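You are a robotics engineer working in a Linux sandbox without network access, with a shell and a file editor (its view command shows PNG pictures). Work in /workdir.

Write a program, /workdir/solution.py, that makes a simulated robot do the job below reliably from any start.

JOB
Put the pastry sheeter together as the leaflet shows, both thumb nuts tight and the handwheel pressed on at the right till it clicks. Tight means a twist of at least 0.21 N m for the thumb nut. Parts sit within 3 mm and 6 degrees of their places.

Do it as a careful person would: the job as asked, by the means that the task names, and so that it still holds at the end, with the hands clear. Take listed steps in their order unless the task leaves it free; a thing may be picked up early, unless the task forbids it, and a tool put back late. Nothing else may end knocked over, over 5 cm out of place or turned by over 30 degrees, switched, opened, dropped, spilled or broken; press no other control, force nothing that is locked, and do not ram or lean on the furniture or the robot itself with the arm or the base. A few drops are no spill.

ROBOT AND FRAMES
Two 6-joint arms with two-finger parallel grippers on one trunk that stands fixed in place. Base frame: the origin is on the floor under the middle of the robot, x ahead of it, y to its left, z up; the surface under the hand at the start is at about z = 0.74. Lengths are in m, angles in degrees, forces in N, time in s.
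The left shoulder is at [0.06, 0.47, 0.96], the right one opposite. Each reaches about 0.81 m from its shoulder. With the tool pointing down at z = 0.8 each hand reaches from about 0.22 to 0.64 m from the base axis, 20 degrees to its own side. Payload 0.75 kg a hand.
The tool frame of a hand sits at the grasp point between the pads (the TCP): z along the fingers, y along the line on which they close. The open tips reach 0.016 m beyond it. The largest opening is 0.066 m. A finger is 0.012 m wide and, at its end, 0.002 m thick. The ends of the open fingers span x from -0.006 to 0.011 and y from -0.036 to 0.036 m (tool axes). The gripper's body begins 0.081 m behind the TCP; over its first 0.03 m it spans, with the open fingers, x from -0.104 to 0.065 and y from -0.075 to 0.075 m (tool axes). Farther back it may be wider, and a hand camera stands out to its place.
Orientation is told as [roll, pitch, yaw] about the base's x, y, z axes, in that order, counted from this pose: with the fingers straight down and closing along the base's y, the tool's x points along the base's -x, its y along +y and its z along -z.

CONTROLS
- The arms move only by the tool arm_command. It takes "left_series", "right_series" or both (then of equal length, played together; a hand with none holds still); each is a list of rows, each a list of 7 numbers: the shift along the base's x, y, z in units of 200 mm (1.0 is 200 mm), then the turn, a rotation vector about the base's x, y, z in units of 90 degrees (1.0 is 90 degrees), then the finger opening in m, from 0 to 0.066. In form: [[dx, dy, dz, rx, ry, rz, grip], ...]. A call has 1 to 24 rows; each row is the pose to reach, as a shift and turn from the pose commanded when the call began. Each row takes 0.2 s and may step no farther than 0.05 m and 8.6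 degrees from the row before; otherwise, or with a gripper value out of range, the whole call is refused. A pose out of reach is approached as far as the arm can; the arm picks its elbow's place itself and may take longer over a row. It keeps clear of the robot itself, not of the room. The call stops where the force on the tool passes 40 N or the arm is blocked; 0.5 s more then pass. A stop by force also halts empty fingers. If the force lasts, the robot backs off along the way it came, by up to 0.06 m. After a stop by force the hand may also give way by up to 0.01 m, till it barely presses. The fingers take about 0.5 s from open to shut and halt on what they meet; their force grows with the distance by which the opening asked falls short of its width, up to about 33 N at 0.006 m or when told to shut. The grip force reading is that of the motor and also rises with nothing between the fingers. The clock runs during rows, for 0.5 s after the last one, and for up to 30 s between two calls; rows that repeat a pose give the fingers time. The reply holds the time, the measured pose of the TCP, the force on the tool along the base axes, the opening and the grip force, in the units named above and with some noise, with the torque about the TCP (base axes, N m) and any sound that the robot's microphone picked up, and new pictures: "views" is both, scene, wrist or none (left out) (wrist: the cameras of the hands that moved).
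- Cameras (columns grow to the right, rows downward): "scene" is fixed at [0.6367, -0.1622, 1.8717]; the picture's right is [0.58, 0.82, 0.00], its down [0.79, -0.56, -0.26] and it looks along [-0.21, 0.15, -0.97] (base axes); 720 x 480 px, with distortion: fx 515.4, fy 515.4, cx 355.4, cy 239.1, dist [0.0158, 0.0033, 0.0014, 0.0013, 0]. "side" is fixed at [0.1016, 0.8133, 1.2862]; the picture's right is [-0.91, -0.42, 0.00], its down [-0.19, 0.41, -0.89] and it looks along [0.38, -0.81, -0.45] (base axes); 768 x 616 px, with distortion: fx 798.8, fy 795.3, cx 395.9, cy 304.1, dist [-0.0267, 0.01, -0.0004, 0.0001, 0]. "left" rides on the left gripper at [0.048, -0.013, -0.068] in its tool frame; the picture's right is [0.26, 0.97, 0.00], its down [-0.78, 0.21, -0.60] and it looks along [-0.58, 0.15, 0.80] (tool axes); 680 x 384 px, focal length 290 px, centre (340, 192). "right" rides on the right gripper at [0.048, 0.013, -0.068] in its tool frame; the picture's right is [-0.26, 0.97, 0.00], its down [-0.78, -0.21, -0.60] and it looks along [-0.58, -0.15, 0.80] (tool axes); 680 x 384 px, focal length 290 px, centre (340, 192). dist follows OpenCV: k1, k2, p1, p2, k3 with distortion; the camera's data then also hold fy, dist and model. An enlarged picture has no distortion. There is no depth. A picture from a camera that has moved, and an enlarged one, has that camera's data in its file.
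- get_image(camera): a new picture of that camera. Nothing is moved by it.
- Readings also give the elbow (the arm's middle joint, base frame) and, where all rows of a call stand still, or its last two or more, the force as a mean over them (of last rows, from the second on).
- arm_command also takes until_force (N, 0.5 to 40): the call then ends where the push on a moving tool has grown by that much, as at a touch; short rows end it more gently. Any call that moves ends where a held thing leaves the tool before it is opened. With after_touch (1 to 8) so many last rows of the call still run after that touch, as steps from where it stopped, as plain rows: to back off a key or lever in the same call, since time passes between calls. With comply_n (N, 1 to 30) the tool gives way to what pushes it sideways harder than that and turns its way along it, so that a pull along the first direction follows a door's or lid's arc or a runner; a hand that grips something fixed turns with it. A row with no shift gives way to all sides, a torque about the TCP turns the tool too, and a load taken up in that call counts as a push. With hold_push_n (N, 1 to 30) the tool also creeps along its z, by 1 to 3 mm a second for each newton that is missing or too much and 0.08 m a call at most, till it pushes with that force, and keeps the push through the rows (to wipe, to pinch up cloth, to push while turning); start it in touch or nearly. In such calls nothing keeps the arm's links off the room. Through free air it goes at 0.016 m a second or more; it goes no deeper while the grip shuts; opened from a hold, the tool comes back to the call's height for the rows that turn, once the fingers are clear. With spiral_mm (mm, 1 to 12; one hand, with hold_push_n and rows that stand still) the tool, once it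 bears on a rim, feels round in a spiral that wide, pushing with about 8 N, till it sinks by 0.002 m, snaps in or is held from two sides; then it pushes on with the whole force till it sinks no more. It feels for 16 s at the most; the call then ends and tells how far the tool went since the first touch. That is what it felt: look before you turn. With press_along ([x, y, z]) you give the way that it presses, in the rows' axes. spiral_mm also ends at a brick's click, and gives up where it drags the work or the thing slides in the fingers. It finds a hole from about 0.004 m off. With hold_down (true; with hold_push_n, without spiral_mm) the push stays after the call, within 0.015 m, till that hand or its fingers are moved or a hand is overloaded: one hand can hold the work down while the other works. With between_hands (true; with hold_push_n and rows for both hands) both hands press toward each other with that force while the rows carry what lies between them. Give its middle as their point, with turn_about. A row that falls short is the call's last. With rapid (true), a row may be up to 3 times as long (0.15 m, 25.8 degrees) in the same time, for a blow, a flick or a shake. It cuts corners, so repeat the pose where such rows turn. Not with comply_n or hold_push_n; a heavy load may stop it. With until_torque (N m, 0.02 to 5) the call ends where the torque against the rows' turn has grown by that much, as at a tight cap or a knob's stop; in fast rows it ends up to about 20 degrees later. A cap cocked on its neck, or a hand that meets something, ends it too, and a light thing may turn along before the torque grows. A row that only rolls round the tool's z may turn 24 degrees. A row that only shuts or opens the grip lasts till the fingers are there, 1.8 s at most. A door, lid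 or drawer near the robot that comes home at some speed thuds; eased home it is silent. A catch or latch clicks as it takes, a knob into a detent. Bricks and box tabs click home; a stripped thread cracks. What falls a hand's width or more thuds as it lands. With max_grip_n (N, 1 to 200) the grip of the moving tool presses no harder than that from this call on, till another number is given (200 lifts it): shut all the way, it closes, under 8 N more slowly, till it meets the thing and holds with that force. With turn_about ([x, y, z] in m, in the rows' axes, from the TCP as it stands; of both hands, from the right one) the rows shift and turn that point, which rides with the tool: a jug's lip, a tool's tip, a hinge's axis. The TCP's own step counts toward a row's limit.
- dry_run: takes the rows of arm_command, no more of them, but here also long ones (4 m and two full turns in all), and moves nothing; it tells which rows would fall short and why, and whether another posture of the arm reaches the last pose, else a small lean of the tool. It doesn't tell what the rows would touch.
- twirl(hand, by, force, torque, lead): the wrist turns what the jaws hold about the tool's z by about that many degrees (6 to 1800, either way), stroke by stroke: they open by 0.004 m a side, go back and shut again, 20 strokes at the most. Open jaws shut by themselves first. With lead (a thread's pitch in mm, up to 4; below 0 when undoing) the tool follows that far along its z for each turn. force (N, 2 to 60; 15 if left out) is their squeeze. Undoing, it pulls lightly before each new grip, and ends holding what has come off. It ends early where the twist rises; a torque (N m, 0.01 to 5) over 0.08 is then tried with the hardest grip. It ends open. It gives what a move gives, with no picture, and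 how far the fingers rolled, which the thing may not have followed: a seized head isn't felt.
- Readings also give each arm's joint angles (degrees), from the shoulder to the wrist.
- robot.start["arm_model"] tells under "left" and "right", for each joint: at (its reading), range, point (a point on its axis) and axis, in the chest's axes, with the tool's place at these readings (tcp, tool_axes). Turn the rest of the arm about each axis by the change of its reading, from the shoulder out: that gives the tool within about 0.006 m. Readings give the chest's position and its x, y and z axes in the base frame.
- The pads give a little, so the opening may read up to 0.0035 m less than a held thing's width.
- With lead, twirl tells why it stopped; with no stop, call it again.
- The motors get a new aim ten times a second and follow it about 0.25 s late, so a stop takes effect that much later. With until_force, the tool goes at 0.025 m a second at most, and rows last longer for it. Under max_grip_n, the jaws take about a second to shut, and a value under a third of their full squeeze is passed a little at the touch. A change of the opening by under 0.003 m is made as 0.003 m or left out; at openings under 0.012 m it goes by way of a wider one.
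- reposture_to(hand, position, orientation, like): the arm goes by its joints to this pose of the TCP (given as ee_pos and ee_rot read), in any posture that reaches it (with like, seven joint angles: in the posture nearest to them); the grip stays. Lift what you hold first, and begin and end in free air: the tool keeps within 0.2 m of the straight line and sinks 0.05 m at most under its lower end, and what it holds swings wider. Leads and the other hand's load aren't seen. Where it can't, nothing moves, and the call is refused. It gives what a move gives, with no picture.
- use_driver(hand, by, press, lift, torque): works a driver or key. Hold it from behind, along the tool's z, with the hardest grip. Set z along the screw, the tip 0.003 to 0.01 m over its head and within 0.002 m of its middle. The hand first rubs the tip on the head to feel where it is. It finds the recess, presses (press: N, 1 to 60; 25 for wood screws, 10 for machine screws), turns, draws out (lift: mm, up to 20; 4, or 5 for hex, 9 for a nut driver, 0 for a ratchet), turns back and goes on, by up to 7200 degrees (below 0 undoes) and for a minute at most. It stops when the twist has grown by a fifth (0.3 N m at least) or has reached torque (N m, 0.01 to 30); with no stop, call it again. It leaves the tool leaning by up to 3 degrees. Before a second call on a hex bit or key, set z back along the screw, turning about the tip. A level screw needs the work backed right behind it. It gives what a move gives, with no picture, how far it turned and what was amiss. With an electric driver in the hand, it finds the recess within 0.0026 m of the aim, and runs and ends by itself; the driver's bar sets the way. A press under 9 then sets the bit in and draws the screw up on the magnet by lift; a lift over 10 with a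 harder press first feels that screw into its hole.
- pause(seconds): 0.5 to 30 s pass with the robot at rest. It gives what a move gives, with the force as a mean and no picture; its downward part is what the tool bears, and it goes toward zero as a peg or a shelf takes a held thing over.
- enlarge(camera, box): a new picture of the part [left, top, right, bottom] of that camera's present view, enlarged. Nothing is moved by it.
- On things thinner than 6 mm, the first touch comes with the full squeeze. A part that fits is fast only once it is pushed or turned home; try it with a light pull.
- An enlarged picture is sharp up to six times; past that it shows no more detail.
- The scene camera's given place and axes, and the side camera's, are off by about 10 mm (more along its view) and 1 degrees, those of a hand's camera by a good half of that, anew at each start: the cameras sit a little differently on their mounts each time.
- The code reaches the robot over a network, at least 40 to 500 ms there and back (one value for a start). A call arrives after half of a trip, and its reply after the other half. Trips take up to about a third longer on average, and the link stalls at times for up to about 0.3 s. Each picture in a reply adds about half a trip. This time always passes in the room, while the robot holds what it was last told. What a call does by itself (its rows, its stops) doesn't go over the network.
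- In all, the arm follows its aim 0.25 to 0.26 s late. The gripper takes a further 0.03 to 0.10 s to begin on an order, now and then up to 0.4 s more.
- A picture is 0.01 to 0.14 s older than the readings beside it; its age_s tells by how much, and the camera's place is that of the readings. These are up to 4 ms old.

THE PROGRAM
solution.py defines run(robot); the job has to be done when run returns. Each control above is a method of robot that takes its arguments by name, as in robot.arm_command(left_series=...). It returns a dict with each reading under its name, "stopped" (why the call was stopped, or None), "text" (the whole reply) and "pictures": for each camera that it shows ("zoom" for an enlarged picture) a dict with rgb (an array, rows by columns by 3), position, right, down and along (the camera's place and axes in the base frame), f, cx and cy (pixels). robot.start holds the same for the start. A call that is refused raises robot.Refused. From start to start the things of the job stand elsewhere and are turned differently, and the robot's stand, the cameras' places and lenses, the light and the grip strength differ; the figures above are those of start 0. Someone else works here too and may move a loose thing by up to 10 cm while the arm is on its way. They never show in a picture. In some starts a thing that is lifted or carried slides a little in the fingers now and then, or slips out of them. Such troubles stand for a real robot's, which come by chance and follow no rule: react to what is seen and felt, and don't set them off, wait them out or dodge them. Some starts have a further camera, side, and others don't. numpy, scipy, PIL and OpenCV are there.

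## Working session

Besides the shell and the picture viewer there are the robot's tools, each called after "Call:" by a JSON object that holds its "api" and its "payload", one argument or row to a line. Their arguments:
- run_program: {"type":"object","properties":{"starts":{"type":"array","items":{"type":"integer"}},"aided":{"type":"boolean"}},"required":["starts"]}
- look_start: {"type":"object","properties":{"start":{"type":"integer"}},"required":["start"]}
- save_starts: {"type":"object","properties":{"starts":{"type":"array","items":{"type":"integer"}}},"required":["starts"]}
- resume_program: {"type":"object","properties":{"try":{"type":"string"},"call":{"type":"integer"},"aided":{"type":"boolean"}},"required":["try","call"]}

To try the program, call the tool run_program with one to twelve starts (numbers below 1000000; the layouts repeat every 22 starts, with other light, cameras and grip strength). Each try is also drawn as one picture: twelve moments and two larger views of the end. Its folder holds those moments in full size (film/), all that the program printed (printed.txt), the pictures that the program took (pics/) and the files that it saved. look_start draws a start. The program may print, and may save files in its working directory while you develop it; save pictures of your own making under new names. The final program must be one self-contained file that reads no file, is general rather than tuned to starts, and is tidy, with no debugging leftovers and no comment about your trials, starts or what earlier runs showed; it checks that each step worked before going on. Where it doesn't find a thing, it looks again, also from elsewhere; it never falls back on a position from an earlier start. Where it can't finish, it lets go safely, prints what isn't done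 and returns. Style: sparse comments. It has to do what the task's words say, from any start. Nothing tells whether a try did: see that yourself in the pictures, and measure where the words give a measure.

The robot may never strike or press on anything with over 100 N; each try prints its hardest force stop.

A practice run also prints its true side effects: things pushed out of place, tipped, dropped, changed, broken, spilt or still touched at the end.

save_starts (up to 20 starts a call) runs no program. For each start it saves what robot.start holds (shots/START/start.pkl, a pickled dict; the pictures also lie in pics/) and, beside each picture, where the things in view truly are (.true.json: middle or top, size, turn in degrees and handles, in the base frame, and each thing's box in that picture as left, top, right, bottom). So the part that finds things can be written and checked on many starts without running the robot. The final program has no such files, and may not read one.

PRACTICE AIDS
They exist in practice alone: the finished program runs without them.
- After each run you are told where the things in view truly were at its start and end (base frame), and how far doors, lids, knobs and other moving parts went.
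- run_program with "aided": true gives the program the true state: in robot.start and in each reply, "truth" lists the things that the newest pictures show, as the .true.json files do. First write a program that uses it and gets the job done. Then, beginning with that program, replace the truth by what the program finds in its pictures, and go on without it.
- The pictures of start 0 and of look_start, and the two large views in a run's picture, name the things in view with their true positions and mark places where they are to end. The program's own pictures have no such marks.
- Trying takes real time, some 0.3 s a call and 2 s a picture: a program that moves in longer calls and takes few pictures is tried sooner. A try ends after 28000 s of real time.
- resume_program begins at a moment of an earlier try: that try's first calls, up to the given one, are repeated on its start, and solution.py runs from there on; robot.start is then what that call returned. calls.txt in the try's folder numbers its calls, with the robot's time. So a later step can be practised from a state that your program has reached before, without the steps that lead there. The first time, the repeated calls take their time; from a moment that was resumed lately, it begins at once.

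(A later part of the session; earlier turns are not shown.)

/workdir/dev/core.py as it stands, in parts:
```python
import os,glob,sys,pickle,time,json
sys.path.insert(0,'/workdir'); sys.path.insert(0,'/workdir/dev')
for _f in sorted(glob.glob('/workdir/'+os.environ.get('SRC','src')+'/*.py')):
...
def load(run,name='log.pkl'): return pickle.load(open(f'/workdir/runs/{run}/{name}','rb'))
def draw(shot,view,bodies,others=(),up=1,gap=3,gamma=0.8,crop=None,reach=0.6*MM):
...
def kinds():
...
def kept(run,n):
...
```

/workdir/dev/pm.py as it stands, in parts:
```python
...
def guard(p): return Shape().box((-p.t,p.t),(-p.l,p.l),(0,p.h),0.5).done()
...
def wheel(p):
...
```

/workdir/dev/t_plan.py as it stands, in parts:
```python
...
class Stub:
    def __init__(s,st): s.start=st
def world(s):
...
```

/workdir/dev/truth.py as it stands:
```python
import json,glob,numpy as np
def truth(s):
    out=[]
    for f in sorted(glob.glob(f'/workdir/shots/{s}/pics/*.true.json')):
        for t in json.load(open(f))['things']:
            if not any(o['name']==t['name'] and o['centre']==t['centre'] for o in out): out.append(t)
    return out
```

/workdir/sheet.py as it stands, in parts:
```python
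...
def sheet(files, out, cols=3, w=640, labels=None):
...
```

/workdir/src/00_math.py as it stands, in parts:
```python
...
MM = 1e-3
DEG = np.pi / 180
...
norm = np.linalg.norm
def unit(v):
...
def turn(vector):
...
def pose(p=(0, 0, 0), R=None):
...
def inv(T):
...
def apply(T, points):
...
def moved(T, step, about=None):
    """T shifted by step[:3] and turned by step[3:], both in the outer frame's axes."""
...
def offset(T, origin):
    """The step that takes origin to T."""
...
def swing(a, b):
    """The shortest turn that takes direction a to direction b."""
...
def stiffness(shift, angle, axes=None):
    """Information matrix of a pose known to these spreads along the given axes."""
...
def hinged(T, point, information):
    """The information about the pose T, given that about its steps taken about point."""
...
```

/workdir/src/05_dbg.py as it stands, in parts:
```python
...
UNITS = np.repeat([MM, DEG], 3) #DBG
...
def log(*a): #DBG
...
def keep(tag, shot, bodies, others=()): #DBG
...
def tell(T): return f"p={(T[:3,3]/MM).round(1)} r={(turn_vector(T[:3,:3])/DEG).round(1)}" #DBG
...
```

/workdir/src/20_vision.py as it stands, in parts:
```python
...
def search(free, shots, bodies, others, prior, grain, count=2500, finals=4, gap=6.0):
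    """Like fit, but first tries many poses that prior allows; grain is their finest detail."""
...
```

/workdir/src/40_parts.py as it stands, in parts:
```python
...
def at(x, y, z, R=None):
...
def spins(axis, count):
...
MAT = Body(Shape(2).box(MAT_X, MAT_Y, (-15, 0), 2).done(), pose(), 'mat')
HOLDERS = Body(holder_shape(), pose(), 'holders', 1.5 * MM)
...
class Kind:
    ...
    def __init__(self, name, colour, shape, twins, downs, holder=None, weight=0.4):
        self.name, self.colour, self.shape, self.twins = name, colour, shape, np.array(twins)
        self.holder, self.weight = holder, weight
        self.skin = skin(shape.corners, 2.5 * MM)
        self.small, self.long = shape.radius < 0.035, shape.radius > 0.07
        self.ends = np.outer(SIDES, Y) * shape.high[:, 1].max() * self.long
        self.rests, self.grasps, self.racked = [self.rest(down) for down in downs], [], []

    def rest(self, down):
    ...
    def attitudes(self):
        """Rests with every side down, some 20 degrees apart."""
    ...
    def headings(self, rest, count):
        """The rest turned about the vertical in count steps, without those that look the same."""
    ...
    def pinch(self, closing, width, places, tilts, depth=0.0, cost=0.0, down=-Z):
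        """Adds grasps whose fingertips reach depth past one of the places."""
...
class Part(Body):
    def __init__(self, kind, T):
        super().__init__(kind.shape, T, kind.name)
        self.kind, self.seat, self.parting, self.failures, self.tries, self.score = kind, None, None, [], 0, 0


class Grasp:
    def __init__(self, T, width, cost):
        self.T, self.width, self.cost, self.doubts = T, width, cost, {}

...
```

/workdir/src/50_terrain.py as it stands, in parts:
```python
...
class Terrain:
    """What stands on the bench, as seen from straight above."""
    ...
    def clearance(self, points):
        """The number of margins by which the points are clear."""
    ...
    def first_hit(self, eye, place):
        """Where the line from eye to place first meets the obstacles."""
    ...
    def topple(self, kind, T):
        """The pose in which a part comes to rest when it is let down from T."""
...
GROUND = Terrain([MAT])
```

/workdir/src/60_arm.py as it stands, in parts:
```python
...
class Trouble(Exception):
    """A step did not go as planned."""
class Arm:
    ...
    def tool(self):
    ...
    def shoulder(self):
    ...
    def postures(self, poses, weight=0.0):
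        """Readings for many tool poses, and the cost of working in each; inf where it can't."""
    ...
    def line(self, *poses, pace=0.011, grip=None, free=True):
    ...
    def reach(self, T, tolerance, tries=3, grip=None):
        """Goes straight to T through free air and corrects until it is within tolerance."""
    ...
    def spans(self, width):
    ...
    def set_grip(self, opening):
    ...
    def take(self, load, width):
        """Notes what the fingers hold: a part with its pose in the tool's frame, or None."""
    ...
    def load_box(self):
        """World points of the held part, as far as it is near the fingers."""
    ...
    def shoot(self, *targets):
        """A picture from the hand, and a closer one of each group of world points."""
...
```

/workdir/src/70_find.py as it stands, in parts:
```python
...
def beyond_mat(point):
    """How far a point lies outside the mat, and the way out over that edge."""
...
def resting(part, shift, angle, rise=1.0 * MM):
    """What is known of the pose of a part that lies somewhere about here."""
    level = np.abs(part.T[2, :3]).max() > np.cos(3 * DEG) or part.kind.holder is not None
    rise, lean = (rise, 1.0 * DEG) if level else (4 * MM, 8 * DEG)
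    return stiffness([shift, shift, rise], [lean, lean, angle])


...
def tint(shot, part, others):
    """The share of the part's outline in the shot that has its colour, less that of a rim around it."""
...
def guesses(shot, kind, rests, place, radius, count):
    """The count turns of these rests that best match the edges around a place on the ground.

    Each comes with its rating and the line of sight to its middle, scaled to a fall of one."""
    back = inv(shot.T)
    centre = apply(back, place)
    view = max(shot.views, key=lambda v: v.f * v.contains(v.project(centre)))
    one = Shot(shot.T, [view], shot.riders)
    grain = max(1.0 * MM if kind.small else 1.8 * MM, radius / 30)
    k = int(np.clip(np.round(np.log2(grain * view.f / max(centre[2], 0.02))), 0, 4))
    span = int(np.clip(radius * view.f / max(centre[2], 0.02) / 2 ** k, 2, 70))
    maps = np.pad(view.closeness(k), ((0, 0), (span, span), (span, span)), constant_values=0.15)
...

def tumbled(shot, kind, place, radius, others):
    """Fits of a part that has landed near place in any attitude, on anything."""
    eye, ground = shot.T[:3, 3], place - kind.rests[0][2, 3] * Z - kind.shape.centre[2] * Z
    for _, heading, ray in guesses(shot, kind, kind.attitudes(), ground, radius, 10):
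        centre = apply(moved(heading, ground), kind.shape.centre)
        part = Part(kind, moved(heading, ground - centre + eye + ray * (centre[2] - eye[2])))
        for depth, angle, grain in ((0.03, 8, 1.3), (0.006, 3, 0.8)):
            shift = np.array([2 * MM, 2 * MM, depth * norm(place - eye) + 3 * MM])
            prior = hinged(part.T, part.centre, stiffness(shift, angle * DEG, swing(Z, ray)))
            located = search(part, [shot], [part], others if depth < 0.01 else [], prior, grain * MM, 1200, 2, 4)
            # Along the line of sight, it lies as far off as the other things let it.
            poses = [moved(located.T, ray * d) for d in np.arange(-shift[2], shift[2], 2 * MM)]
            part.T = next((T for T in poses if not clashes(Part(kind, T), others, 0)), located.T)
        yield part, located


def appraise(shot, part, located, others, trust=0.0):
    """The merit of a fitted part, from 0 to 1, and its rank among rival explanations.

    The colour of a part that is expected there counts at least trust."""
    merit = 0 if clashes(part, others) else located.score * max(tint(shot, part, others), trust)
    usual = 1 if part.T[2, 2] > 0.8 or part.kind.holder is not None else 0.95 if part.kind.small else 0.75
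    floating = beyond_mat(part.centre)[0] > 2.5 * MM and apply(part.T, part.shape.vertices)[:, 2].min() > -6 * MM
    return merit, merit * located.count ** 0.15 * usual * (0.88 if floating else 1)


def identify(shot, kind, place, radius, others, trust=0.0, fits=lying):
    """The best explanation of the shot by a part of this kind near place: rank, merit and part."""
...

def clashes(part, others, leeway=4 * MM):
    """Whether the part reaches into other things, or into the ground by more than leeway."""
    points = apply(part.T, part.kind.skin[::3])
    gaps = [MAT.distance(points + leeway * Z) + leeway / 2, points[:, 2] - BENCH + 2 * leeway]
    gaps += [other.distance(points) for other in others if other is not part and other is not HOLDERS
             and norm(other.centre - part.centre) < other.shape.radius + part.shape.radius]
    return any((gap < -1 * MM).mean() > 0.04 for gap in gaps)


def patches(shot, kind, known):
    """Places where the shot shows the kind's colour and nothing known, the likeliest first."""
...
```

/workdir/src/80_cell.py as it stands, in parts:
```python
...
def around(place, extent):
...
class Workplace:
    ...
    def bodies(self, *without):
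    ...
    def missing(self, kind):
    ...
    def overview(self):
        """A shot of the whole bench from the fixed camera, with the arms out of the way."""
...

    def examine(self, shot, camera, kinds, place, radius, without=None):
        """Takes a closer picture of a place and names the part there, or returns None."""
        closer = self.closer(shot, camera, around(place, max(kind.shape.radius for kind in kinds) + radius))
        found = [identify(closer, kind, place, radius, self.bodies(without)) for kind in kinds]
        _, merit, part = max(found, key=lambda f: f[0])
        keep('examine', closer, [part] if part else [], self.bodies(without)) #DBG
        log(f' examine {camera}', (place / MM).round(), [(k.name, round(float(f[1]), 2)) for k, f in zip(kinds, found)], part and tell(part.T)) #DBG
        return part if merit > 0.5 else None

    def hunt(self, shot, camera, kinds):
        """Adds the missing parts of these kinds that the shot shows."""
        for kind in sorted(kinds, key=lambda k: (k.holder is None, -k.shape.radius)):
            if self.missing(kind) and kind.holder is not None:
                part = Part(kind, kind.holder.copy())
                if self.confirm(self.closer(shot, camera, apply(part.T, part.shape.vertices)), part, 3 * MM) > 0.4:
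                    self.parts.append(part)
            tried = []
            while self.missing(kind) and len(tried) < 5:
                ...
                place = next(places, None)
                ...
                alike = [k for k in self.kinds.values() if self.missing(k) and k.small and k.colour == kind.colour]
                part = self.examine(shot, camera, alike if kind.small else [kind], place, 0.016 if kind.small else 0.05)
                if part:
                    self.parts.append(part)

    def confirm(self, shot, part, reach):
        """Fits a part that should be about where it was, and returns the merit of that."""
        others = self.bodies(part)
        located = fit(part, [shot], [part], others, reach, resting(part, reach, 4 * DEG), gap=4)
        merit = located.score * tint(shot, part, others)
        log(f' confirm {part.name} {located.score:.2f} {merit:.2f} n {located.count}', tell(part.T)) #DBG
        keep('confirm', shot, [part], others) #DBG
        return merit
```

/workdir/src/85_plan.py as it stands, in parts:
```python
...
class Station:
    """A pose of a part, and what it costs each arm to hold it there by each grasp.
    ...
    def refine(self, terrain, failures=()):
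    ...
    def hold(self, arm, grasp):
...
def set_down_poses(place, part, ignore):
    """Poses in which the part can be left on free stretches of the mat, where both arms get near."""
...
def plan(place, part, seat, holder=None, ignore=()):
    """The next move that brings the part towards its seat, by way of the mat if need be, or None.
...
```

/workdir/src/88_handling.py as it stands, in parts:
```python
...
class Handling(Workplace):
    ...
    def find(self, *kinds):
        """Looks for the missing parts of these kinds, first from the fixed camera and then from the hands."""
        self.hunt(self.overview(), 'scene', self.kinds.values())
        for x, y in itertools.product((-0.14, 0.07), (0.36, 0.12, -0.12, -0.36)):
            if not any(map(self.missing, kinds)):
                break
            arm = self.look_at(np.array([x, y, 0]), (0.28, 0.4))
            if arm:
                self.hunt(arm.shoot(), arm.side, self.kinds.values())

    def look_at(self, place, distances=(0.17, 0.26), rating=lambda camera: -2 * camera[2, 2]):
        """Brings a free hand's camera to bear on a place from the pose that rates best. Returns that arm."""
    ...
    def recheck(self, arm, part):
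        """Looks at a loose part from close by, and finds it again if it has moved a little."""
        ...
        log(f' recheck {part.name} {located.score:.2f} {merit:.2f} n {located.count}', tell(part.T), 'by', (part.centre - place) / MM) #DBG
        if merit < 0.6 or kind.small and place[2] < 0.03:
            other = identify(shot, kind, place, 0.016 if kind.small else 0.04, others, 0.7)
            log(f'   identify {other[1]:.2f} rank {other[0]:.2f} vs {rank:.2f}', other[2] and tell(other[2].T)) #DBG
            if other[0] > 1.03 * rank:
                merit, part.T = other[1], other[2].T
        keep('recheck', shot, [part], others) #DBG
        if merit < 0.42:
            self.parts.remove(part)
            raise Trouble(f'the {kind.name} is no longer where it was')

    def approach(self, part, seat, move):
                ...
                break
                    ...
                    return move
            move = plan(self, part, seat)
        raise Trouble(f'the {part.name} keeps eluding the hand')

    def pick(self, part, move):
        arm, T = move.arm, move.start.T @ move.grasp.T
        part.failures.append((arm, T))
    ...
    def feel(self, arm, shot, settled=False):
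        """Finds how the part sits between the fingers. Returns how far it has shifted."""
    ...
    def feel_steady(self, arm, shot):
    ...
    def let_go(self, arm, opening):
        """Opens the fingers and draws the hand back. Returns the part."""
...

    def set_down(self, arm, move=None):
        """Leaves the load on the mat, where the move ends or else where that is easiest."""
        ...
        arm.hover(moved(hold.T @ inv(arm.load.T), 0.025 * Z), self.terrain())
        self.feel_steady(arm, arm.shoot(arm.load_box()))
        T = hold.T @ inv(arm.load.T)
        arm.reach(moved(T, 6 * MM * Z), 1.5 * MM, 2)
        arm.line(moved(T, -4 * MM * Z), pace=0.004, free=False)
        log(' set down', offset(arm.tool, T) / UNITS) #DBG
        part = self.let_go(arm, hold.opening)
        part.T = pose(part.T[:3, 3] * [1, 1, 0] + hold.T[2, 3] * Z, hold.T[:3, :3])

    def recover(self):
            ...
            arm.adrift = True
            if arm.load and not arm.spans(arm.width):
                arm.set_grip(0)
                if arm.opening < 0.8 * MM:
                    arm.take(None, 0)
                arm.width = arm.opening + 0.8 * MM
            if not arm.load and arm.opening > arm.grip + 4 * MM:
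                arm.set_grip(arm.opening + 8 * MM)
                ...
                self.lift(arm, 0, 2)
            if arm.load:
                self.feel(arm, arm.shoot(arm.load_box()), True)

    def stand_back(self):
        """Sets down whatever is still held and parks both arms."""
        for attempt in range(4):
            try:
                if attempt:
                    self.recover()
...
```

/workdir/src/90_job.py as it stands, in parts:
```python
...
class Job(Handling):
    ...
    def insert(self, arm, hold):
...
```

```bash
cd /workdir && python3 - <<'E'
import sys; sys.path.insert(0,'/workdir/dev'); from ed import sub
sub('70',"scaled to a fall of one.","scaled to a rise of one.")
s=open('/workdir/src/70_find.py').read()
a=s.index('def tumbled('); b=s.index('def appraise(')
s=s[:a]+'''def tumbled(shot, kind, place, radius, others):
    """Fits of a part that has landed near place in any attitude, on anything."""
    eye = shot.T[:3, 3]
    depth = 0.03 * norm(place - eye) + 0.008
    rises = np.arange(-1.5 * depth, 1.5 * depth, 2.5 * MM)
    for _, heading, ray in guesses(shot, kind, kind.attitudes(), place - 0.012 * Z, radius, 10):
        centre, axes = apply(heading, kind.shape.centre), swing(Z, ray)
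        part = Part(kind, moved(heading, eye + ray * (place + centre - eye - 0.012)[2] - centre))
        search(part, [shot], [part], (), hinged(part.T, part.centre, stiffness([2 * MM, 2 * MM, depth], 7 * DEG, axes)),
               1.2 * MM, 1200, 2, 4)
        free = np.array([not clashes(Part(kind, moved(part.T, ray * rise)), others, 0) for rise in rises])
        part.T = moved(part.T, ray * min(rises[1:][free[1:] & ~free[:-1]], key=abs, default=0))
        prior = hinged(part.T, part.centre, stiffness(np.array([1.5, 1.5, 3]) * MM, 3 * DEG, axes))
        yield part, search(part, [shot], [part], others, prior, 0.8 * MM, 600, 1, 4)


'''+s[b:]
open('/workdir/src/70_find.py','w').write(s)
sub('70',"if other is not part and other is not HOLDERS\n             and","if other is not part and not (leeway and other is HOLDERS)\n             and")
sub('80','''    def examine(self, shot, camera, kinds, place, radius, without=None):
        """Takes a closer picture of a place and names the part there, or returns None."""
        closer = self.closer(shot, camera, around(place, max(kind.shape.radius for kind in kinds) + radius))
        found = [identify(closer, kind, place, radius, self.bodies(without)) for kind in kinds]
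        _, merit, part = max(found, key=lambda f: f[0])
        keep('examine', closer, [part] if part else [], self.bodies(without)) #DBG
        log(f' examine {camera}', (place / MM).round(), [(k.name, round(float(f[1]), 2)) for k, f in zip(kinds, found)], part and tell(part.T)) #DBG
        return part if merit > 0.5 else None
''','''    def examine(self, shot, camera, kinds, place, radius, fits=lying):
        """Takes a closer picture of a place and adds the part there, if there is one."""
        closer = self.closer(shot, camera, around(place, max(kind.shape.radius for kind in kinds) + radius))
        found = [identify(closer, kind, place, radius, self.bodies(), fits=fits) for kind in kinds]
        _, merit, part = max(found, key=lambda f: f[0])
        keep('examine', closer, [part] if part else [], self.bodies()) #DBG
        log(f' examine {camera} {fits.__name__}', (place / MM).round(), [(k.name, round(float(f[1]), 2)) for k, f in zip(kinds, found)], part and tell(part.T)) #DBG
        if merit > 0.5:
            self.parts.append(part)
''')
sub('80','''                part = self.examine(shot, camera, alike if kind.small else [kind], place, 0.016 if kind.small else 0.05)
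                if part:
                    self.parts.append(part)
''','''                self.examine(shot, camera, alike if kind.small else [kind], place, 0.016 if kind.small else 0.05)

    def rummage(self, shot, camera, kind, count):
        """Looks for a part that has landed on other things: where it fell, and where its colour shows."""
        terrain = Terrain(self.bodies() + [MAT])
        known = self.bodies() if kind.colour == 'steel' else [p for p in self.parts if p.kind.colour == kind.colour]
        places = [(terrain.first_hit(shot.T[:3, 3], place), 0.016 if kind.small else 0.05)
                  for place, _ in itertools.islice(patches(shot, kind, known), 3 * count)]
        if kind.fall is not None:
            places.sort(key=lambda p: norm(p[0][:2] - kind.fall[:2]) > 0.12)
            places.insert(count - 1, (terrain.first_hit(kind.fall, kind.fall * [1, 1, 0]), 0.035 if kind.small else 0.08))
        for place, radius in places[:count]:
            if self.missing(kind):
                self.examine(shot, camera, [kind], place, radius, tumbled)
''')
sub('40',"        self.holder, self.weight = holder, weight\n","        self.holder, self.weight, self.fall = holder, weight, None\n")
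sub('88','''        self.hunt(self.overview(), 'scene', self.kinds.values())
        for x, y in itertools.product((-0.14, 0.07), (0.36, 0.12, -0.12, -0.36)):
            if not any(map(self.missing, kinds)):
                break
            arm = self.look_at(np.array([x, y, 0]), (0.28, 0.4))
            if arm:
                self.hunt(arm.shoot(), arm.side, self.kinds.values())
''','''        def scan(shot, camera, count):
            self.hunt(shot, camera, self.kinds.values())
            for kind in filter(self.missing, kinds):
                self.rummage(shot, camera, kind, count)

        scan(self.overview(), 'scene', 4)
        falls = [kind.fall[:2] for kind in kinds if kind.fall is not None]
        for x, y in falls + list(itertools.product((-0.14, 0.07), (0.36, 0.12, -0.12, -0.36))):
            if any(map(self.missing, kinds)) and (arm := self.look_at(np.array([x, y, 0]), (0.28, 0.4))):
                scan(arm.shoot(), arm.side, 2)
''')
E
cd dev; cat > t_id2.py <<'E'
from core import *
K=kinds(); ims=[]
for a in sys.argv[1:]:
    r,n,nm,*how=a.split(':'); sh,b,o=kept(r,int(n)); place=b[0].centre; rows=[]; t=time.time()
    k=[k for k in K.values() if nm in k.name][0]
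    for p,f in (tumbled if how else lying)(sh,k,place,0.016 if k.small else 0.05,o):
        m,rk=appraise(sh,p,f,o)
        rows.append((rk,f'  {nm} rank {rk:.2f} {f.score:.2f} n {f.count} tint {tint(sh,p,o):.2f} clash {int(clashes(p,o))} c={(p.centre/MM).round()} up={p.T[2,:3].round(2)}',p))
    print(a,f'{time.time()-t:.1f}s'); rows.sort(key=lambda r:-r[0])
    for _,t,p in rows[:2]: print(t); ims.append(draw(sh,sh.views[-1],[p],o,crop=30,gap=5,up=2))
sheet(ims,'../v/a.png',6,280)
E
python3 -c "
from core import *
print({k.name:(len(k.attitudes()),sum(len(k.headings(r,24 if k.small else 72)) for r in k.attitudes())) for k in kinds().values()})"; python3 t_id2.py 032_start68:23:table 032_start68:23:table:t 032_start68:27:gap 032_start68:27:gap:t 032_start68:26:pan:t 032_start68:26:pan
```

```text
{'lower bearing': (38, 900), 'gap block': (38, 900), 'top block': (38, 900), 'steel roller': (7, 435), 'wooden roller': (4, 183), 'dough table': (38, 2700), 'flour pan': (38, 2700), 'finger guard': (19, 1332), 'bridge plate': (38, 2700), 'thumb nut': (7, 122), 'handwheel': (70, 4752)}
032_start68:23:table 0.6s
  table rank 1.66 0.68 n 375 tint 1.00 clash 0 c=[ 133. -377.   -0.] up=[-0.28  0.01  0.96]
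  table rank 1.07 0.44 n 375 tint 1.00 clash 0 c=[ 131. -376.   11.] up=[-0.02  0.03  1.  ]
032_start68:23:table:t 5.3s
  table rank 1.67 0.69 n 373 tint 1.00 clash 0 c=[ 132. -377.    2.] up=[ 0.29 -0.02  0.96]
  table rank 1.65 0.68 n 373 tint 1.00 clash 0 c=[ 132. -377.    2.] up=[ 0.3  -0.02  0.96]
032_start68:27:gap 0.6s
  gap rank 1.79 0.76 n 313 tint 1.00 clash 0 c=[-204.  193.   20.] up=[-0.  0.  1.]
  gap rank 1.29 0.59 n 277 tint 1.00 clash 0 c=[-204.  194.   21.] up=[ 0.01  0.   -1.  ]
032_start68:27:gap:t 2.4s
  gap rank 1.80 0.76 n 306 tint 1.00 clash 0 c=[-204.  193.   19.] up=[ 0. -0.  1.]
  gap rank 1.78 0.75 n 313 tint 1.00 clash 0 c=[-204.  193.   20.] up=[-0.  0.  1.]
032_start68:26:pan:t 4.0s
  pan rank 1.88 0.86 n 193 tint 1.00 clash 0 c=[ -65. -420.    7.] up=[-0.02  0.05  1.  ]
  pan rank 1.87 0.85 n 194 tint 1.00 clash 0 c=[ -65. -420.    8.] up=[ 0.02 -0.05  1.  ]
032_start68:26:pan 0.5s
  pan rank 1.86 0.85 n 193 tint 1.00 clash 0 c=[ -65. -420.    8.] up=[-0.    0.01  1.  ]
  pan rank 1.27 0.83 n 115 tint 1.00 clash 0 c=[ -67. -420.   10.] up=[ 0.28 -0.07 -0.96]/workdir/src/40_parts.py:156: RuntimeWarning: invalid value encountered in arccos
  return twins[cosines.argmax()], np.arccos(min(cosines.max(), 1))
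```

```bash
cd /workdir && python3 - <<'E'
import sys; sys.path.insert(0,'/workdir/dev'); from ed import sub
sub('40',"np.arccos(min(cosines.max(), 1))","np.arccos(np.clip(cosines.max(), -1, 1))")
sub('70',"rise, lean = (rise, 1.0 * DEG) if level else (4 * MM, 8 * DEG)","rise, lean = (rise, (0.5 if part.kind.long else 1) * DEG) if level else (4 * MM, 8 * DEG)")
sub('70',"""    level = np.abs(part.T[2, :3]).max() > np.cos(3 * DEG) or part.kind.holder is not None
""","""    level = part.level
""")
sub('70',"""    level = part.level
    rise, lean = (rise, (0.5 if part.kind.long else 1) * DEG) if level else""","""    rise, lean = (rise, (0.5 if part.kind.long else 1) * DEG) if part.level else""")
sub('40',"""self.tries, self.score = kind, None, None, [], 0, 0
""","""self.tries, self.score = kind, None, None, [], 0, 0

    @property
    def level(self):
        return np.abs(self.T[2, :3]).max() > np.cos(3 * DEG)
""")
sub('88','''        if merit < 0.6 or kind.small and place[2] < 0.03:
            other = identify(shot, kind, place, 0.016 if kind.small else 0.04, others, 0.7)
            log(f'   identify {other[1]:.2f} rank {other[0]:.2f} vs {rank:.2f}', other[2] and tell(other[2].T)) #DBG
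            if other[0] > 1.03 * rank:
                merit, part.T = other[1], other[2].T
''','''        for fits, enough in ((lying, 1 if kind.small and place[2] < 0.03 else 0.6), (tumbled, 0.52)):
            if merit < enough:
                other = identify(shot, kind, place, 0.016 if kind.small else 0.04, others, 0.7, fits)
                log(f'   {fits.__name__} {other[1]:.2f} rank {other[0]:.2f} vs {rank:.2f}', other[2] and tell(other[2].T)) #DBG
                if other[0] > rank and other[0] > rank * reluctance(shot, part, other[2].T):
                    rank, merit, part.T = other[0], other[1], other[2].T
''')
sub('70','''def clashes(part''','''def reluctance(shot, part, T):
    """By what factor the pose T has to outrank the part's known one. Turned over, a part may look much the same."""
    telling = part.kind.small and abs(unit(part.centre - shot.T[:3, 3]) @ part.T[:3, 0]) < 0.85
    return 1.03 if telling or T[:3, 2] @ part.T[:3, 2] > -0.5 else 1.3


def clashes(part''')
sub('88','''            self.parts.remove(part)
            raise Trouble(f'the {kind.name} is no longer where it was')
''','''            self.forget(part)
            raise Trouble(f'the {kind.name} is no longer where it was')

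    def forget(self, part):
        self.parts.remove(part)
        part.kind.fall = part.centre

    def study(self, part):
        """Looks at a part from a side that shows which way up it is."""
        arm = self.look_at(part.centre, rating=lambda T: -4 * abs(unit(part.centre - T[:3, 3]) @ part.T[:3, 0]) - T[2, 2])
        if arm:
            self.recheck(arm, part)
''')
sub('88','''        move = plan(self, part, seat)
        if not move and (arm := self.look_at(part.centre)):
            self.recheck(arm, part)
            move = plan(self, part, seat)
''','''        doubtful = part.tries == 1 and not part.parting and (abs(part.T[2, 0]) > 0.5 or part.centre[2] > 0.045)
        move = not doubtful and plan(self, part, seat)
        if not move:
            self.study(part)
            move = plan(self, part, seat)
''')
sub('90',"                self.parts.remove(part)\n","                self.forget(part)\n")
sub('88','''            if arm.load and not arm.spans(arm.width):
                arm.set_grip(0)
                if arm.opening < 0.8 * MM:
                    arm.take(None, 0)
                arm.width = arm.opening + 0.8 * MM
''','''            if arm.load:
                arm.set_grip(0)
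                if arm.opening < 0.8 * MM:
                    arm.load.kind.fall = apply(arm.tool, arm.load.centre)
                    arm.take(None, 0)
                elif not arm.spans(arm.width):
                    arm.width = arm.opening + 0.8 * MM
''')
sub('88','''            if arm.load:
                self.feel(arm, arm.shoot(arm.load_box()), True)

''','''            try:
                if arm.load:
                    self.feel(arm, arm.shoot(arm.load_box()), True)
            except Trouble:
                self.forget(self.set_down(arm, blind=True))

''')
sub('88',"def set_down(self, arm, move=None):","def set_down(self, arm, move=None, blind=False):")
sub('88','''        self.feel_steady(arm, arm.shoot(arm.load_box()))
        T = hold.T @ inv(arm.load.T)
        arm.reach(moved(T, 6 * MM * Z), 1.5 * MM, 2)
        arm.line(moved(T, -4 * MM * Z), pace=0.004, free=False)
        log(' set down', offset(arm.tool, T) / UNITS) #DBG
        part = self.let_go(arm, hold.opening)
        part.T = pose(part.T[:3, 3] * [1, 1, 0] + hold.T[2, 3] * Z, hold.T[:3, :3])
''','''        if not blind:
            self.feel_steady(arm, arm.shoot(arm.load_box()))
            arm.reach(moved(hold.T @ inv(arm.load.T), 6 * MM * Z), 1.5 * MM, 2)
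        arm.line(moved(hold.T @ inv(arm.load.T), -4 * MM * Z), pace=0.004, free=False)
        log(' set down', offset(arm.tool @ arm.load.T, hold.T) / UNITS) #DBG
        part = self.let_go(arm, hold.opening)
        part.T = pose(part.T[:3, 3] * [1, 1, 0] + hold.T[2, 3] * Z, hold.T[:3, :3])
        return part
''')
E
grep -n "left the tool" -B3 -A8 runs/032_start79/log.txt | cut -c1-170 | head -30; sed -n 1,61p src/35_hand.py | grep -n "^[A-Z_]* =\|^def " 
```

```text
93-[ 375 c146 k59] == right lower bearing
94-[ 377 c147 k59]  sheeter 0.69 -> 0.71 n 1843 [ 0.03  0.15 -0.    0.   -0.    0.02]
95-[ 378 c147 k60]  plan right lower bearing: left g240 w21 cost 4.2 via 0 [4.2] tilt [45] open 34 rel 2 
96:[ 380 c148 k60]    ! arm_command stopped in row 1 (left hand): the held thing left the tool; the commanded pose is now the measured one []
97:[ 380 c148 k60] TROUBLE the left arm was stopped: stopped in row 1 (left hand): the held thing left the tool; the commanded pose is now the measured one
98-[ 380 c148 k60] checkpoint 148
99-[ 380 c148 k60] == right lower bearing
100-[ 382 c150 k60]  sheeter 0.69 -> 0.71 n 1843 [ 0.03  0.15 -0.    0.   -0.    0.02]
101-[ 389 c154 k61] overview 0.71
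102-[ 391 c155 k63]  examine scene [-198.  372.    8.] [('lower bearing', 0.74)] p=[-196.2  371.1   -0.2] r=[ 0.9 -0.3 38.5]
103-[ 393 c155 k63]  plan right lower bearing: left g31 w21 cost 5.9 via 0 [1.7, 4.2] tilt [44, 45] open 34 rel 2 
104-[ 398 c158 k63]  recheck lower bearing 0.00 0.00 n 426 p=[-196.7  370.8   -0.1] r=[ 1.2 -0.4 37.6] by [-0.52 -0.34  0.12]
105-[ 399 c158 k63]    identify 0.06 rank 0.14 vs 0.01 p=[-230.9  376.6    1.3] r=[ 68.7  36.5 -37.4]
--
114-[ 414 c167 k67]    identify 0.79 rank 1.97 vs 1.96 p=[-163.5  326.4   -0.8] r=[-0.1 -0.1 32.4]
115-[ 418 c169 k68]  at grasp [-0.62  0.81 -0.16 -0.4   0.28  0.31]
116-[ 420 c170 k68]  shut 20.2 of 20.7 force 31.5 [-1.12  0.53 -0.46 -0.41  0.28  0.21]
117:[ 424 c171 k68]    ! arm_command stopped in row 7 (left hand): the held thing left the tool; the commanded pose is now the measured one []
118:[ 424 c171 k68] TROUBLE the left arm was stopped: stopped in row 7 (left hand): the held thing left the tool; the commanded pose is now the measured one
119-[ 424 c171 k68] checkpoint 171
120-[ 438 c171 k68]  plan lower bearing aside: left g240 w21 cost 8.5 via 1 [1.2, 0.2] tilt [45] open 34 rel 0 p=[-130.    71.6   17. ] r=[-69.3 -69.3 -69.3]
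121-[ 450 c173 k68]   adrift [-0.65  0.18 -0.71 -2.1   1.32  1.24]
122-[ 458 c180 k68] END cpu 52 rss 298
3:WIDE = 0.066
4:TIP = np.array([3, 0, 15]) * MM
5:FINGER = [(16, -2.2, 8.2, 0, 1.5), (-34, -21.5, 21, 5.3, 24.3), (-47, -26.5, 27, 6.6, 27.8),
9:def skin(solids, spacing):
21:def finger_corners(sections):
25:def slab(outline, half):
29:def solids(corners):
36:PALM = solids([slab([(-21, -74), (21, -74), (29, -92), (20, -103), (-21, -103)], 76),
41:FOREARM = solids([slab([(-35, -25), (35, -25), (35, 320), (-35, 320)], 35)])
42:FINGER_POINTS = np.vstack([skin([finger_corners(FINGER[:2])], 2.8 * MM),
44:PALM_POINTS = skin(PALM.corners, 9 * MM)
47:def hand_points(opening):
52:HAND_CORNERS = hand_points(0.02)[ConvexHull(hand_points(0.02)).vertices]
53:OPEN_HAND = np.vstack([hand_points(WIDE)[ConvexHull(hand_points(WIDE)).vertices], hand_points(WIDE)[::37]])
57:def finger_shape(opening):
```

```bash
cd /workdir && python3 - <<'E'
import sys; sys.path.insert(0,'/workdir/dev'); from ed import sub
sub('40','''[(21.1, y, 9.5) for y in (-42, 42)], leaning, cost=1)
''','''[(21.1, y, 9.5) for y in (-42, 42)], leaning, cost=1)
    pan.pinch(Y, 2.6, [(x, -73.5, 10) for x in (-8, 8)], (-45, 45), cost=RESCUE)
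''')
sub('40','''.max() < 0.037]
''','''.max() < 0.037]
    guard.pinch(Z, 45, [(0, 0, 0)], range(-45, 46, 15), -5, RESCUE, X).racked = [guard.holder]
''')
sub('40','''[tilt], 2)
    return''','''[tilt], 2)
    for spin in spins(Y, 12)[:6]:
        wheel.pinch(spin[:3, 0], 11.6, [(31, -23, 0)], leaning, 5, RESCUE, Y)
        wheel.pinch(spin[:3, 0], 22, [(0, 12.5, 0)], leaning, 1.5, RESCUE, -Y)
    wheel.racked = [wheel.holder @ spin for spin in spins(Y, 12) if spin[2, 0] > -0.1]
    return''')
sub('40',"SIDES = (-1, 1)\n","SIDES = (-1, 1)\nRESCUE = 8\n")
sub('40',"self.grasps.append(Grasp(T, width * MM, cost + 15 * norm(arm) + droop ** 2))","self.grasps.append(Grasp(T, width * MM, cost + 15 * norm(arm) + droop ** 2, depth < 0))")
sub('40','''        """Adds grasps whose fingertips reach depth past one of the places."""''','''        """Adds grasps whose fingertips reach depth past one of the places. From short of it they feel for the ground."""''')
sub('40','''    def __init__(self, T, width, cost):
        self.T, self.width, self.cost, self.doubts = T, width, cost, {}''','''    def __init__(self, T, width, cost, groping=False):
        self.T, self.width, self.cost, self.groping, self.doubts = T, width, cost, groping, {}''')
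sub('40',"at(-35.9, 0, 116.5), 30, 12, lean=X)","at(-35.9, 0, 116.5), 30, 17, lean=X)")
sub('85','''        twin, self.index = np.nonzero((tools[..., 2, 2] < -0.25) & (np.abs(tools[..., 2, 1]) < askew))
''','''        sideways = np.array([bool(seat) and abs(g.T[2, 1]) > 0.9 and kind.long for g in grasps])
        twin, self.index = np.nonzero((tools[..., 2, 2] < -0.25) & (np.abs(tools[..., 2, 1]) < askew) | sideways)
''')
sub('85','''def set_down_poses(place, part, ignore):
    """Poses in which the part can be left on free stretches of the mat, where both arms get near."""
    kind, cell = part.kind, 5
''','''def set_down_poses(place, part, ignore, overturned):
    """Poses in which the part can be left in its holder or on free stretches of the mat, where both arms get near."""
    kind, cell = part.kind, 5
    yield from kind.racked
''')
sub('85','''    rests = kind.rests[:3] if kind.small else kind.rests[:1] if part.T[2, 2] > 0.5 else kind.rests[::2]
''','''    rests = kind.rests[:3] if kind.small else kind.rests[:1]
    if overturned and kind.long and len(kind.twins) == 2:
        # Let go while it leans on one end, it falls on its feet.
        rests = rests + [kind.rest((0, 1, -0.4))]
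''')
sub('85','''        spots = [Station(kind, T, grasps, arms, askew=0.2 if goal else 0.3) for T in set_down_poses(place, part, ignore)]
''','''        poses = set_down_poses(place, part, ignore, (holder.tool @ part.T if holder else part.T)[2, 2] < 0.5)
        spots = [Station(kind, T, grasps, arms, askew=0.2 if goal else 0.3) for T in poses]
''')
sub('88','''        if miss < 3.5 * MM:
            arm.set_grip(0)
''','''        if miss < 3.5 * MM:
            if move.grasp.groping:
                arm.line(moved(T, -0.013 * Z), pace=0.004, free=False)
            arm.set_grip(0)
''')
E
cd dev; cat > t_resc.py <<'E'
from t_plan import *
print({k.name:len(k.grasps) for k in K.values()})
rng=np.random.default_rng(0)
cases=[(11,X),(15,(0,1,-0.33)),(15,(-0.38,-1,0)),(0,Z),(0,X),(9,Z),(9,X),(12,(0.7,0,0.7))]
for s in map(int,sys.argv[1:]):
  out=[]
  for idx,down in cases:
    w=world(s); t0=time.time()
    for seat in w.seats[:idx]:
        p=[p for p in w.parts if p.kind is seat.kind and not p.seat][0]; p.T=seat.T; p.seat=seat
    seat=w.seats[idx]; part=[p for p in w.parts if p.kind is seat.kind and not p.seat][0]
    for _ in range(200):
        T=pose(part.centre*[1,1,0]+np.r_[rng.normal(size=2)*0.04,0],turn(Z*rng.uniform(0,6.3)))@part.kind.rest(down)
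        if beyond_mat(T[:3,3])[0]<-0.01 and Terrain(w.bodies(part)).clearance(apply(T,part.kind.skin))>2: break
    part.T=T; txt=''
    for i in range(4):
        m=plan(w,part,seat)
        if not m: txt+='FAIL'; break
        part.T=m.end.T; txt+=f'{m.arm.side[0].upper()}{m.cost:.0f}w{m.grasp.width/MM:.0f}/'+'/'.join(f'{np.degrees(np.arccos(-h.tool[2,2])):.0f}' for h in(m.start,m.end))+f'u{m.end.T[2,2]:.1f}r{m.end.release/MM:.0f} '
        if m.end.seat or 0.2<m.end.T[2,2]<0.5 and part.kind.long: break
    out.append(f'{seat.kind.name.split()[-1]}: {txt}')
  print(s,' | '.join(out),flush=True)
E
(python3 t_resc.py 0 4 > o1.txt 2>&1 & python3 t_resc.py 8 14 > o2.txt 2>&1; wait); cat o1.txt; tail -n +2 o2.txt
```

```text
{'lower bearing': 240, 'gap block': 384, 'top block': 384, 'steel roller': 98, 'wooden roller': 100, 'dough table': 204, 'flour pan': 206, 'finger guard': 44, 'bridge plate': 36, 'thumb nut': 102, 'handwheel': 210}
0 guard: FAIL | handwheel: R9w12/45/30u0.9r0  | handwheel: FAIL | pan: FAIL | pan: R23w3/45/45u1.0r0 R6w3/15/20u1.0r1  | table: R22w56/45/67u0.4r0  | table: R18w2/30/60u1.0r0 R8w2/10/12u1.0r1  | plate: FAIL
4 guard: R15w45/0/90u1.0r17  | handwheel: R9w12/42/30u1.0r0  | handwheel: FAIL | pan: R15w45/45/67u0.4r0  | pan: R21w3/45/45u1.0r0 R1w45/0/7u1.0r0  | table: R18w56/45/67u0.4r0  | table: R12w2/50/41u1.0r6  | plate: FAIL
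8 guard: FAIL | handwheel: R9w12/30/45u0.9r0  | handwheel: FAIL | pan: R21w45/60/52u0.4r0  | pan: FAIL | table: R36w56/45/67u0.4r0  | table: R27w2/50/40u1.0r0 R18w2/20/23u1.0r3  | plate: FAIL
14 guard: R14w45/0/90u-1.0r17  | handwheel: R9w12/42/30u1.0r0  | handwheel: FAIL | pan: R15w45/45/67u0.4r0  | pan: R21w3/45/45u1.0r0 R1w45/0/7u1.0r0  | table: R17w56/45/67u0.4r0  | table: FAIL | plate: FAIL
```

```bash
cd /workdir/dev; cat > t_r2.py <<'E'
from t_plan import *
def upto(s,idx):
    w=world(s)
    for seat in w.seats[:idx]:
        p=[p for p in w.parts if p.kind is seat.kind and not p.seat][0]; p.T=seat.T; p.seat=seat
    seat=w.seats[idx]; return w,seat,[p for p in w.parts if p.kind is seat.kind and not p.seat][0]
if __name__=='__main__':
  for s in (0,8,4,13):
    w,seat,part=upto(s,11); gs=[g for g in part.kind.grasps if g.groping]
    st=Station(part.kind,seat.T,gs,w.arms,seat); a=st.costs.copy(); st.refine(w.terrain(part))
    print(s,[(x.shoulder[:2]).round(2) for x in w.arms]); print(np.c_[a[:,::2],st.costs[:,::2]].round(1))
    if s==0:
      for k in range(0,len(st.tools)//2,2):
        print(st.tools[k][:3,2].round(2),st.tools[k][2,1].round(),[(x.postures(st.tools[k][None])[0][0]/DEG).round() for x in w.arms])
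E
python3 t_r2.py
```

```text
0 [array([-0.52,  0.4 ]), array([-0.34, -0.52])]
[[inf inf 4.  4.1 3.8 inf inf inf inf 7.7 6.7 7.5 inf inf]
 [inf inf 3.5 3.5 3.5 inf inf inf inf 7.1 6.1 7.2 inf inf]]
[ 0.71 -0.71  0.  ] -1.0 [array([ 47.,  45., 103., 169.,  59., -84.]), array([ 66.,  86.,  11., -85., 122.,   8.])]
[ 0.87 -0.5   0.  ] -1.0 [array([  55.,   46.,  103., -164.,   59.,  -98.]), array([ 68.,  87.,  11., -87., 109.,   8.])]
[ 0.97 -0.26  0.  ] -1.0 [array([  62.,   48.,   97., -138.,   62., -113.]), array([ 70.,  78.,  29., -88.,  95.,  18.])]
[1. 0. 0.] -1.0 [array([  67.,   53.,   85., -117.,   68., -127.]), array([ 70.,  62.,  65., -96.,  82.,  37.])]
[0.97 0.26 0.  ] -1.0 [array([  70.,   61.,   67., -100.,   77., -141.]), array([  68.,   53.,   84., -110.,   73.,   50.])]
[0.87 0.5  0.  ] -1.0 [array([  71.,   75.,   35.,  -90.,   90., -159.]), array([  63.,   48.,   98., -130.,   66.,   64.])]
[0.71 0.71 0.  ] -1.0 [array([  70.,   87.,   11.,  -88.,  104., -172.]), array([  57.,   44.,  106., -154.,   63.,   78.])]
[-0.71  0.71  0.  ] -1.0 [array([  52.,   85.,   11.,  -34.,  173., -124.]), array([ 27.,  77.,  32.,  88.,  96., 161.])]
[-0.87  0.5   0.  ] -1.0 [array([ 48.,  85.,  11.,  50., 171., -40.]), array([ 29.,  87.,  11.,  87., 110., 172.])]
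[-0.97  0.26  0.  ] -1.0 [array([ 44.,  85.,  11.,  72., 161., -19.]), array([ 31.,  86.,  11.,  85., 123., 171.])]
[-1.  0.  0.] -1.0 [array([ 41.,  85.,  11.,  79., 150., -12.]), array([ 34.,  86.,  11.,  83., 135., 170.])]
[-0.97 -0.26  0.  ] -1.0 [array([ 37.,  85.,  11.,  83., 138., -10.]), array([ 37.,  85.,  11.,  80., 146., 168.])]
[-0.87 -0.5   0.  ] -1.0 [array([ 34.,  86.,  11.,  85., 127.,  -9.]), array([ 41.,  85.,  11.,  75., 158., 163.])]
[-0.71 -0.71  0.  ] -1.0 [array([ 32.,  86.,  11.,  87., 114.,  -8.]), array([ 44.,  85.,  11.,  60., 168., 150.])]
8 [array([-0.49,  0.46]), array([-0.45, -0.48])]
[[inf inf inf 3.9 inf inf inf inf inf inf 6.6 inf inf inf]
 [inf inf 4.9 3.6 4.8 inf inf inf inf 8.5 6.3 8.5 inf inf]]
4 [array([-0.31,  0.65]), array([-0.44, -0.28])]
[[inf 5.8 inf inf inf 6.  inf inf inf inf inf inf 9.8 inf]
 [2.1 2.  2.8 4.5 2.8 2.  2.  inf inf 6.4 7.2 6.5 5.7 inf]]
13 [array([-0.39,  0.45]), array([-0.41, -0.49])]
[[inf inf 3.1 2.8 2.9 inf inf inf inf 6.7 5.5 6.6 inf inf]
 [inf inf 4.2 3.4 4.2 inf inf inf inf 7.9 6.  7.8 inf inf]]
```

```bash
cd /workdir/dev; cat > t_r3.py <<'E'
from t_r2 import *
rng=np.random.default_rng(0)
cases={'g':(11,X),'wu':(15,(0,1,-0.33)),'wd':(15,(-0.38,-1,0)),'pu':(0,Z),'ps':(0,X),'tu':(9,Z),'ts':(9,X),'b':(12,(0.7,0,0.7))}
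for c in sys.argv[2:]:
  idx,down=cases[c]
  for s in map(int,sys.argv[1].split(',')):
    w,seat,part=upto(s,idx); c0=part.centre; out=[]; ter=w.terrain(part)
    for n in range(10):
      for _ in range(200):
        T=pose(c0*[1,1,0]+np.r_[rng.normal(size=2)*0.04,0],turn(Z*rng.uniform(0,6.3)))@part.kind.rest(down)
        if beyond_mat(T[:3,3])[0]<-0.01 and Terrain(w.bodies(part)).clearance(apply(T,part.kind.skin))>2: break
      part.T=T; st=Station(part.kind,T,part.kind.grasps,w.arms); a=np.isfinite(st.costs).sum(); st.refine(ter)
      m=plan(w,part,seat) if n<4 else 0
      out.append(f'{len(st.tools)}/{a}/{np.isfinite(st.costs).sum()}'+('' if n>=4 else f'[{m.cost:.0f}]' if m else '[X]'))
    print(c,s,' '.join(out),flush=True)
E
(python3 t_r3.py 0,8 g wd > o1.txt 2>&1 & python3 t_r3.py 0,8 pu > o2.txt 2>&1; wait); cat o1.txt o2.txt; python3 -c "
from core import *
k=kinds()['handwheel']
for r in k.rests: print(r[2].round(3), GROUND.topple(k,r)[2].round(3), apply(r,np.array([[31,-32,0],[0,15,0]])*MM)[:,2]/MM, k.shape.centre/MM)"
```

```text
g 0 28/28/0[X] 28/24/16[15] 28/28/0[X] 28/22/20[14] 28/20/14 28/14/12 28/22/20 28/22/20 28/24/12 28/28/0
g 8 28/26/22[15] 28/22/20[15] 28/26/0[X] 28/26/0[X] 28/20/20 28/20/20 28/22/14 28/22/8 28/24/18 28/20/20
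wd 0 60/66/33[X] 60/41/41[X] 60/23/23[X] 60/53/53[X] 60/54/14 60/45/45 60/52/52 60/52/52 60/50/50 60/87/70
wd 8 60/62/62[X] 60/55/46[X] 60/62/62[X] 60/49/48[X] 60/47/21 60/53/50 60/59/55 60/54/53 60/51/49 60/56/56
pu 0 62/31/23[19] 62/31/28[19] 62/31/0[X] 62/31/26[19] 62/31/28 62/31/25 62/31/25 62/31/29 62/31/28 62/31/28
pu 8 62/31/21[21] 62/31/26[21] 62/31/31[21] 62/31/31[21] 62/31/28 62/31/31 62/31/31 62/31/28 62/31/27 62/31/28
[ 0.   -0.95  0.31  0.02] [-0.   -1.    0.    0.01] [48.08  3.45] [ 0.  -8.5  0. ]
[ 0.35  0.94 -0.    0.02] [0.38 0.93 0.06 0.02] [ 1.31 34.24] [ 0.  -8.5  0. ]
```

```bash
cd /workdir && python3 - <<'E'
import sys; sys.path.insert(0,'/workdir/dev'); from ed import sub
sub('40',"[(0, 1, -0.33), (-0.38, -1, 0)],\n                 at(","[Y, (-0.38, -1, 0)], at(")
sub('40',"[wheel.holder @ spin for spin in spins(Y, 12) if spin[2, 0] > -0.1]","[wheel.holder @ half @ spin for half in halves for spin in spins(Y, 12) if spin[2, 0] > -0.1]")
sub('40',"guard.pinch(Z, 45, [(0, 0, 0)],","guard.pinch(Z, 45, [(0, y, 0) for y in (0, 20, 40)],")
E
cd dev; sed -i 's/(0,1,-0.33)/Y/' t_r3.py t_resc.py; (python3 t_r3.py 0,8 g wd > o1.txt 2>&1 & python3 t_r3.py 4,12 wd wu ts > o2.txt 2>&1; wait); cat o1.txt o2.txt
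```

```text
g 0 84/84/0[X] 84/71/51[14] 84/84/1[33] 84/65/58[14] 84/61/45 84/39/34 84/59/56 84/61/56 84/70/48 84/84/0
g 8 84/77/64[15] 84/69/65[15] 84/82/0[X] 84/79/2[34] 84/64/62 84/64/64 84/62/39 84/64/47 84/70/59 84/64/64
wd 0 60/66/33[25] 60/41/41[25] 60/23/23[25] 60/53/53[25] 60/54/14 60/45/45 60/52/52 60/52/52 60/50/50 60/87/70
wd 8 60/62/62[21] 60/55/46[21] 60/62/62[21] 60/49/48[21] 60/47/21 60/53/50 60/59/55 60/54/53 60/51/49 60/56/56
wd 4 60/60/29[25] 60/54/54[25] 60/60/7[25] 60/29/29[25] 60/19/19 60/54/44 60/46/42 60/59/20 60/36/36 60/51/51
wd 12 60/60/20[25] 60/46/46[25] 60/46/46[25] 60/36/36[25] 60/55/55 60/41/41 60/56/29 60/52/47 60/57/31 60/54/51
wu 4 108/76/62[9] 96/83/82[9] 96/84/34[9] 96/79/78[9] 96/82/77 96/79/79 96/83/59 108/80/62 96/83/73 108/86/79
wu 12 96/83/53[9] 96/82/81[9] 108/84/67[9] 108/84/63[9] 96/83/80 96/83/75 96/82/65 96/84/82 108/83/70 108/81/75
ts 4 46/19/19[12] 46/3/2[14] 46/24/15[13] 46/31/31[13] 46/2/2 46/46/46 46/19/13 46/17/11 46/46/44 46/46/46
ts 12 46/23/10[13] 46/46/45[10] 46/46/30[11] 46/43/27[13] 46/24/24 46/28/25 46/25/25 46/40/40 46/46/12 46/12/7
```

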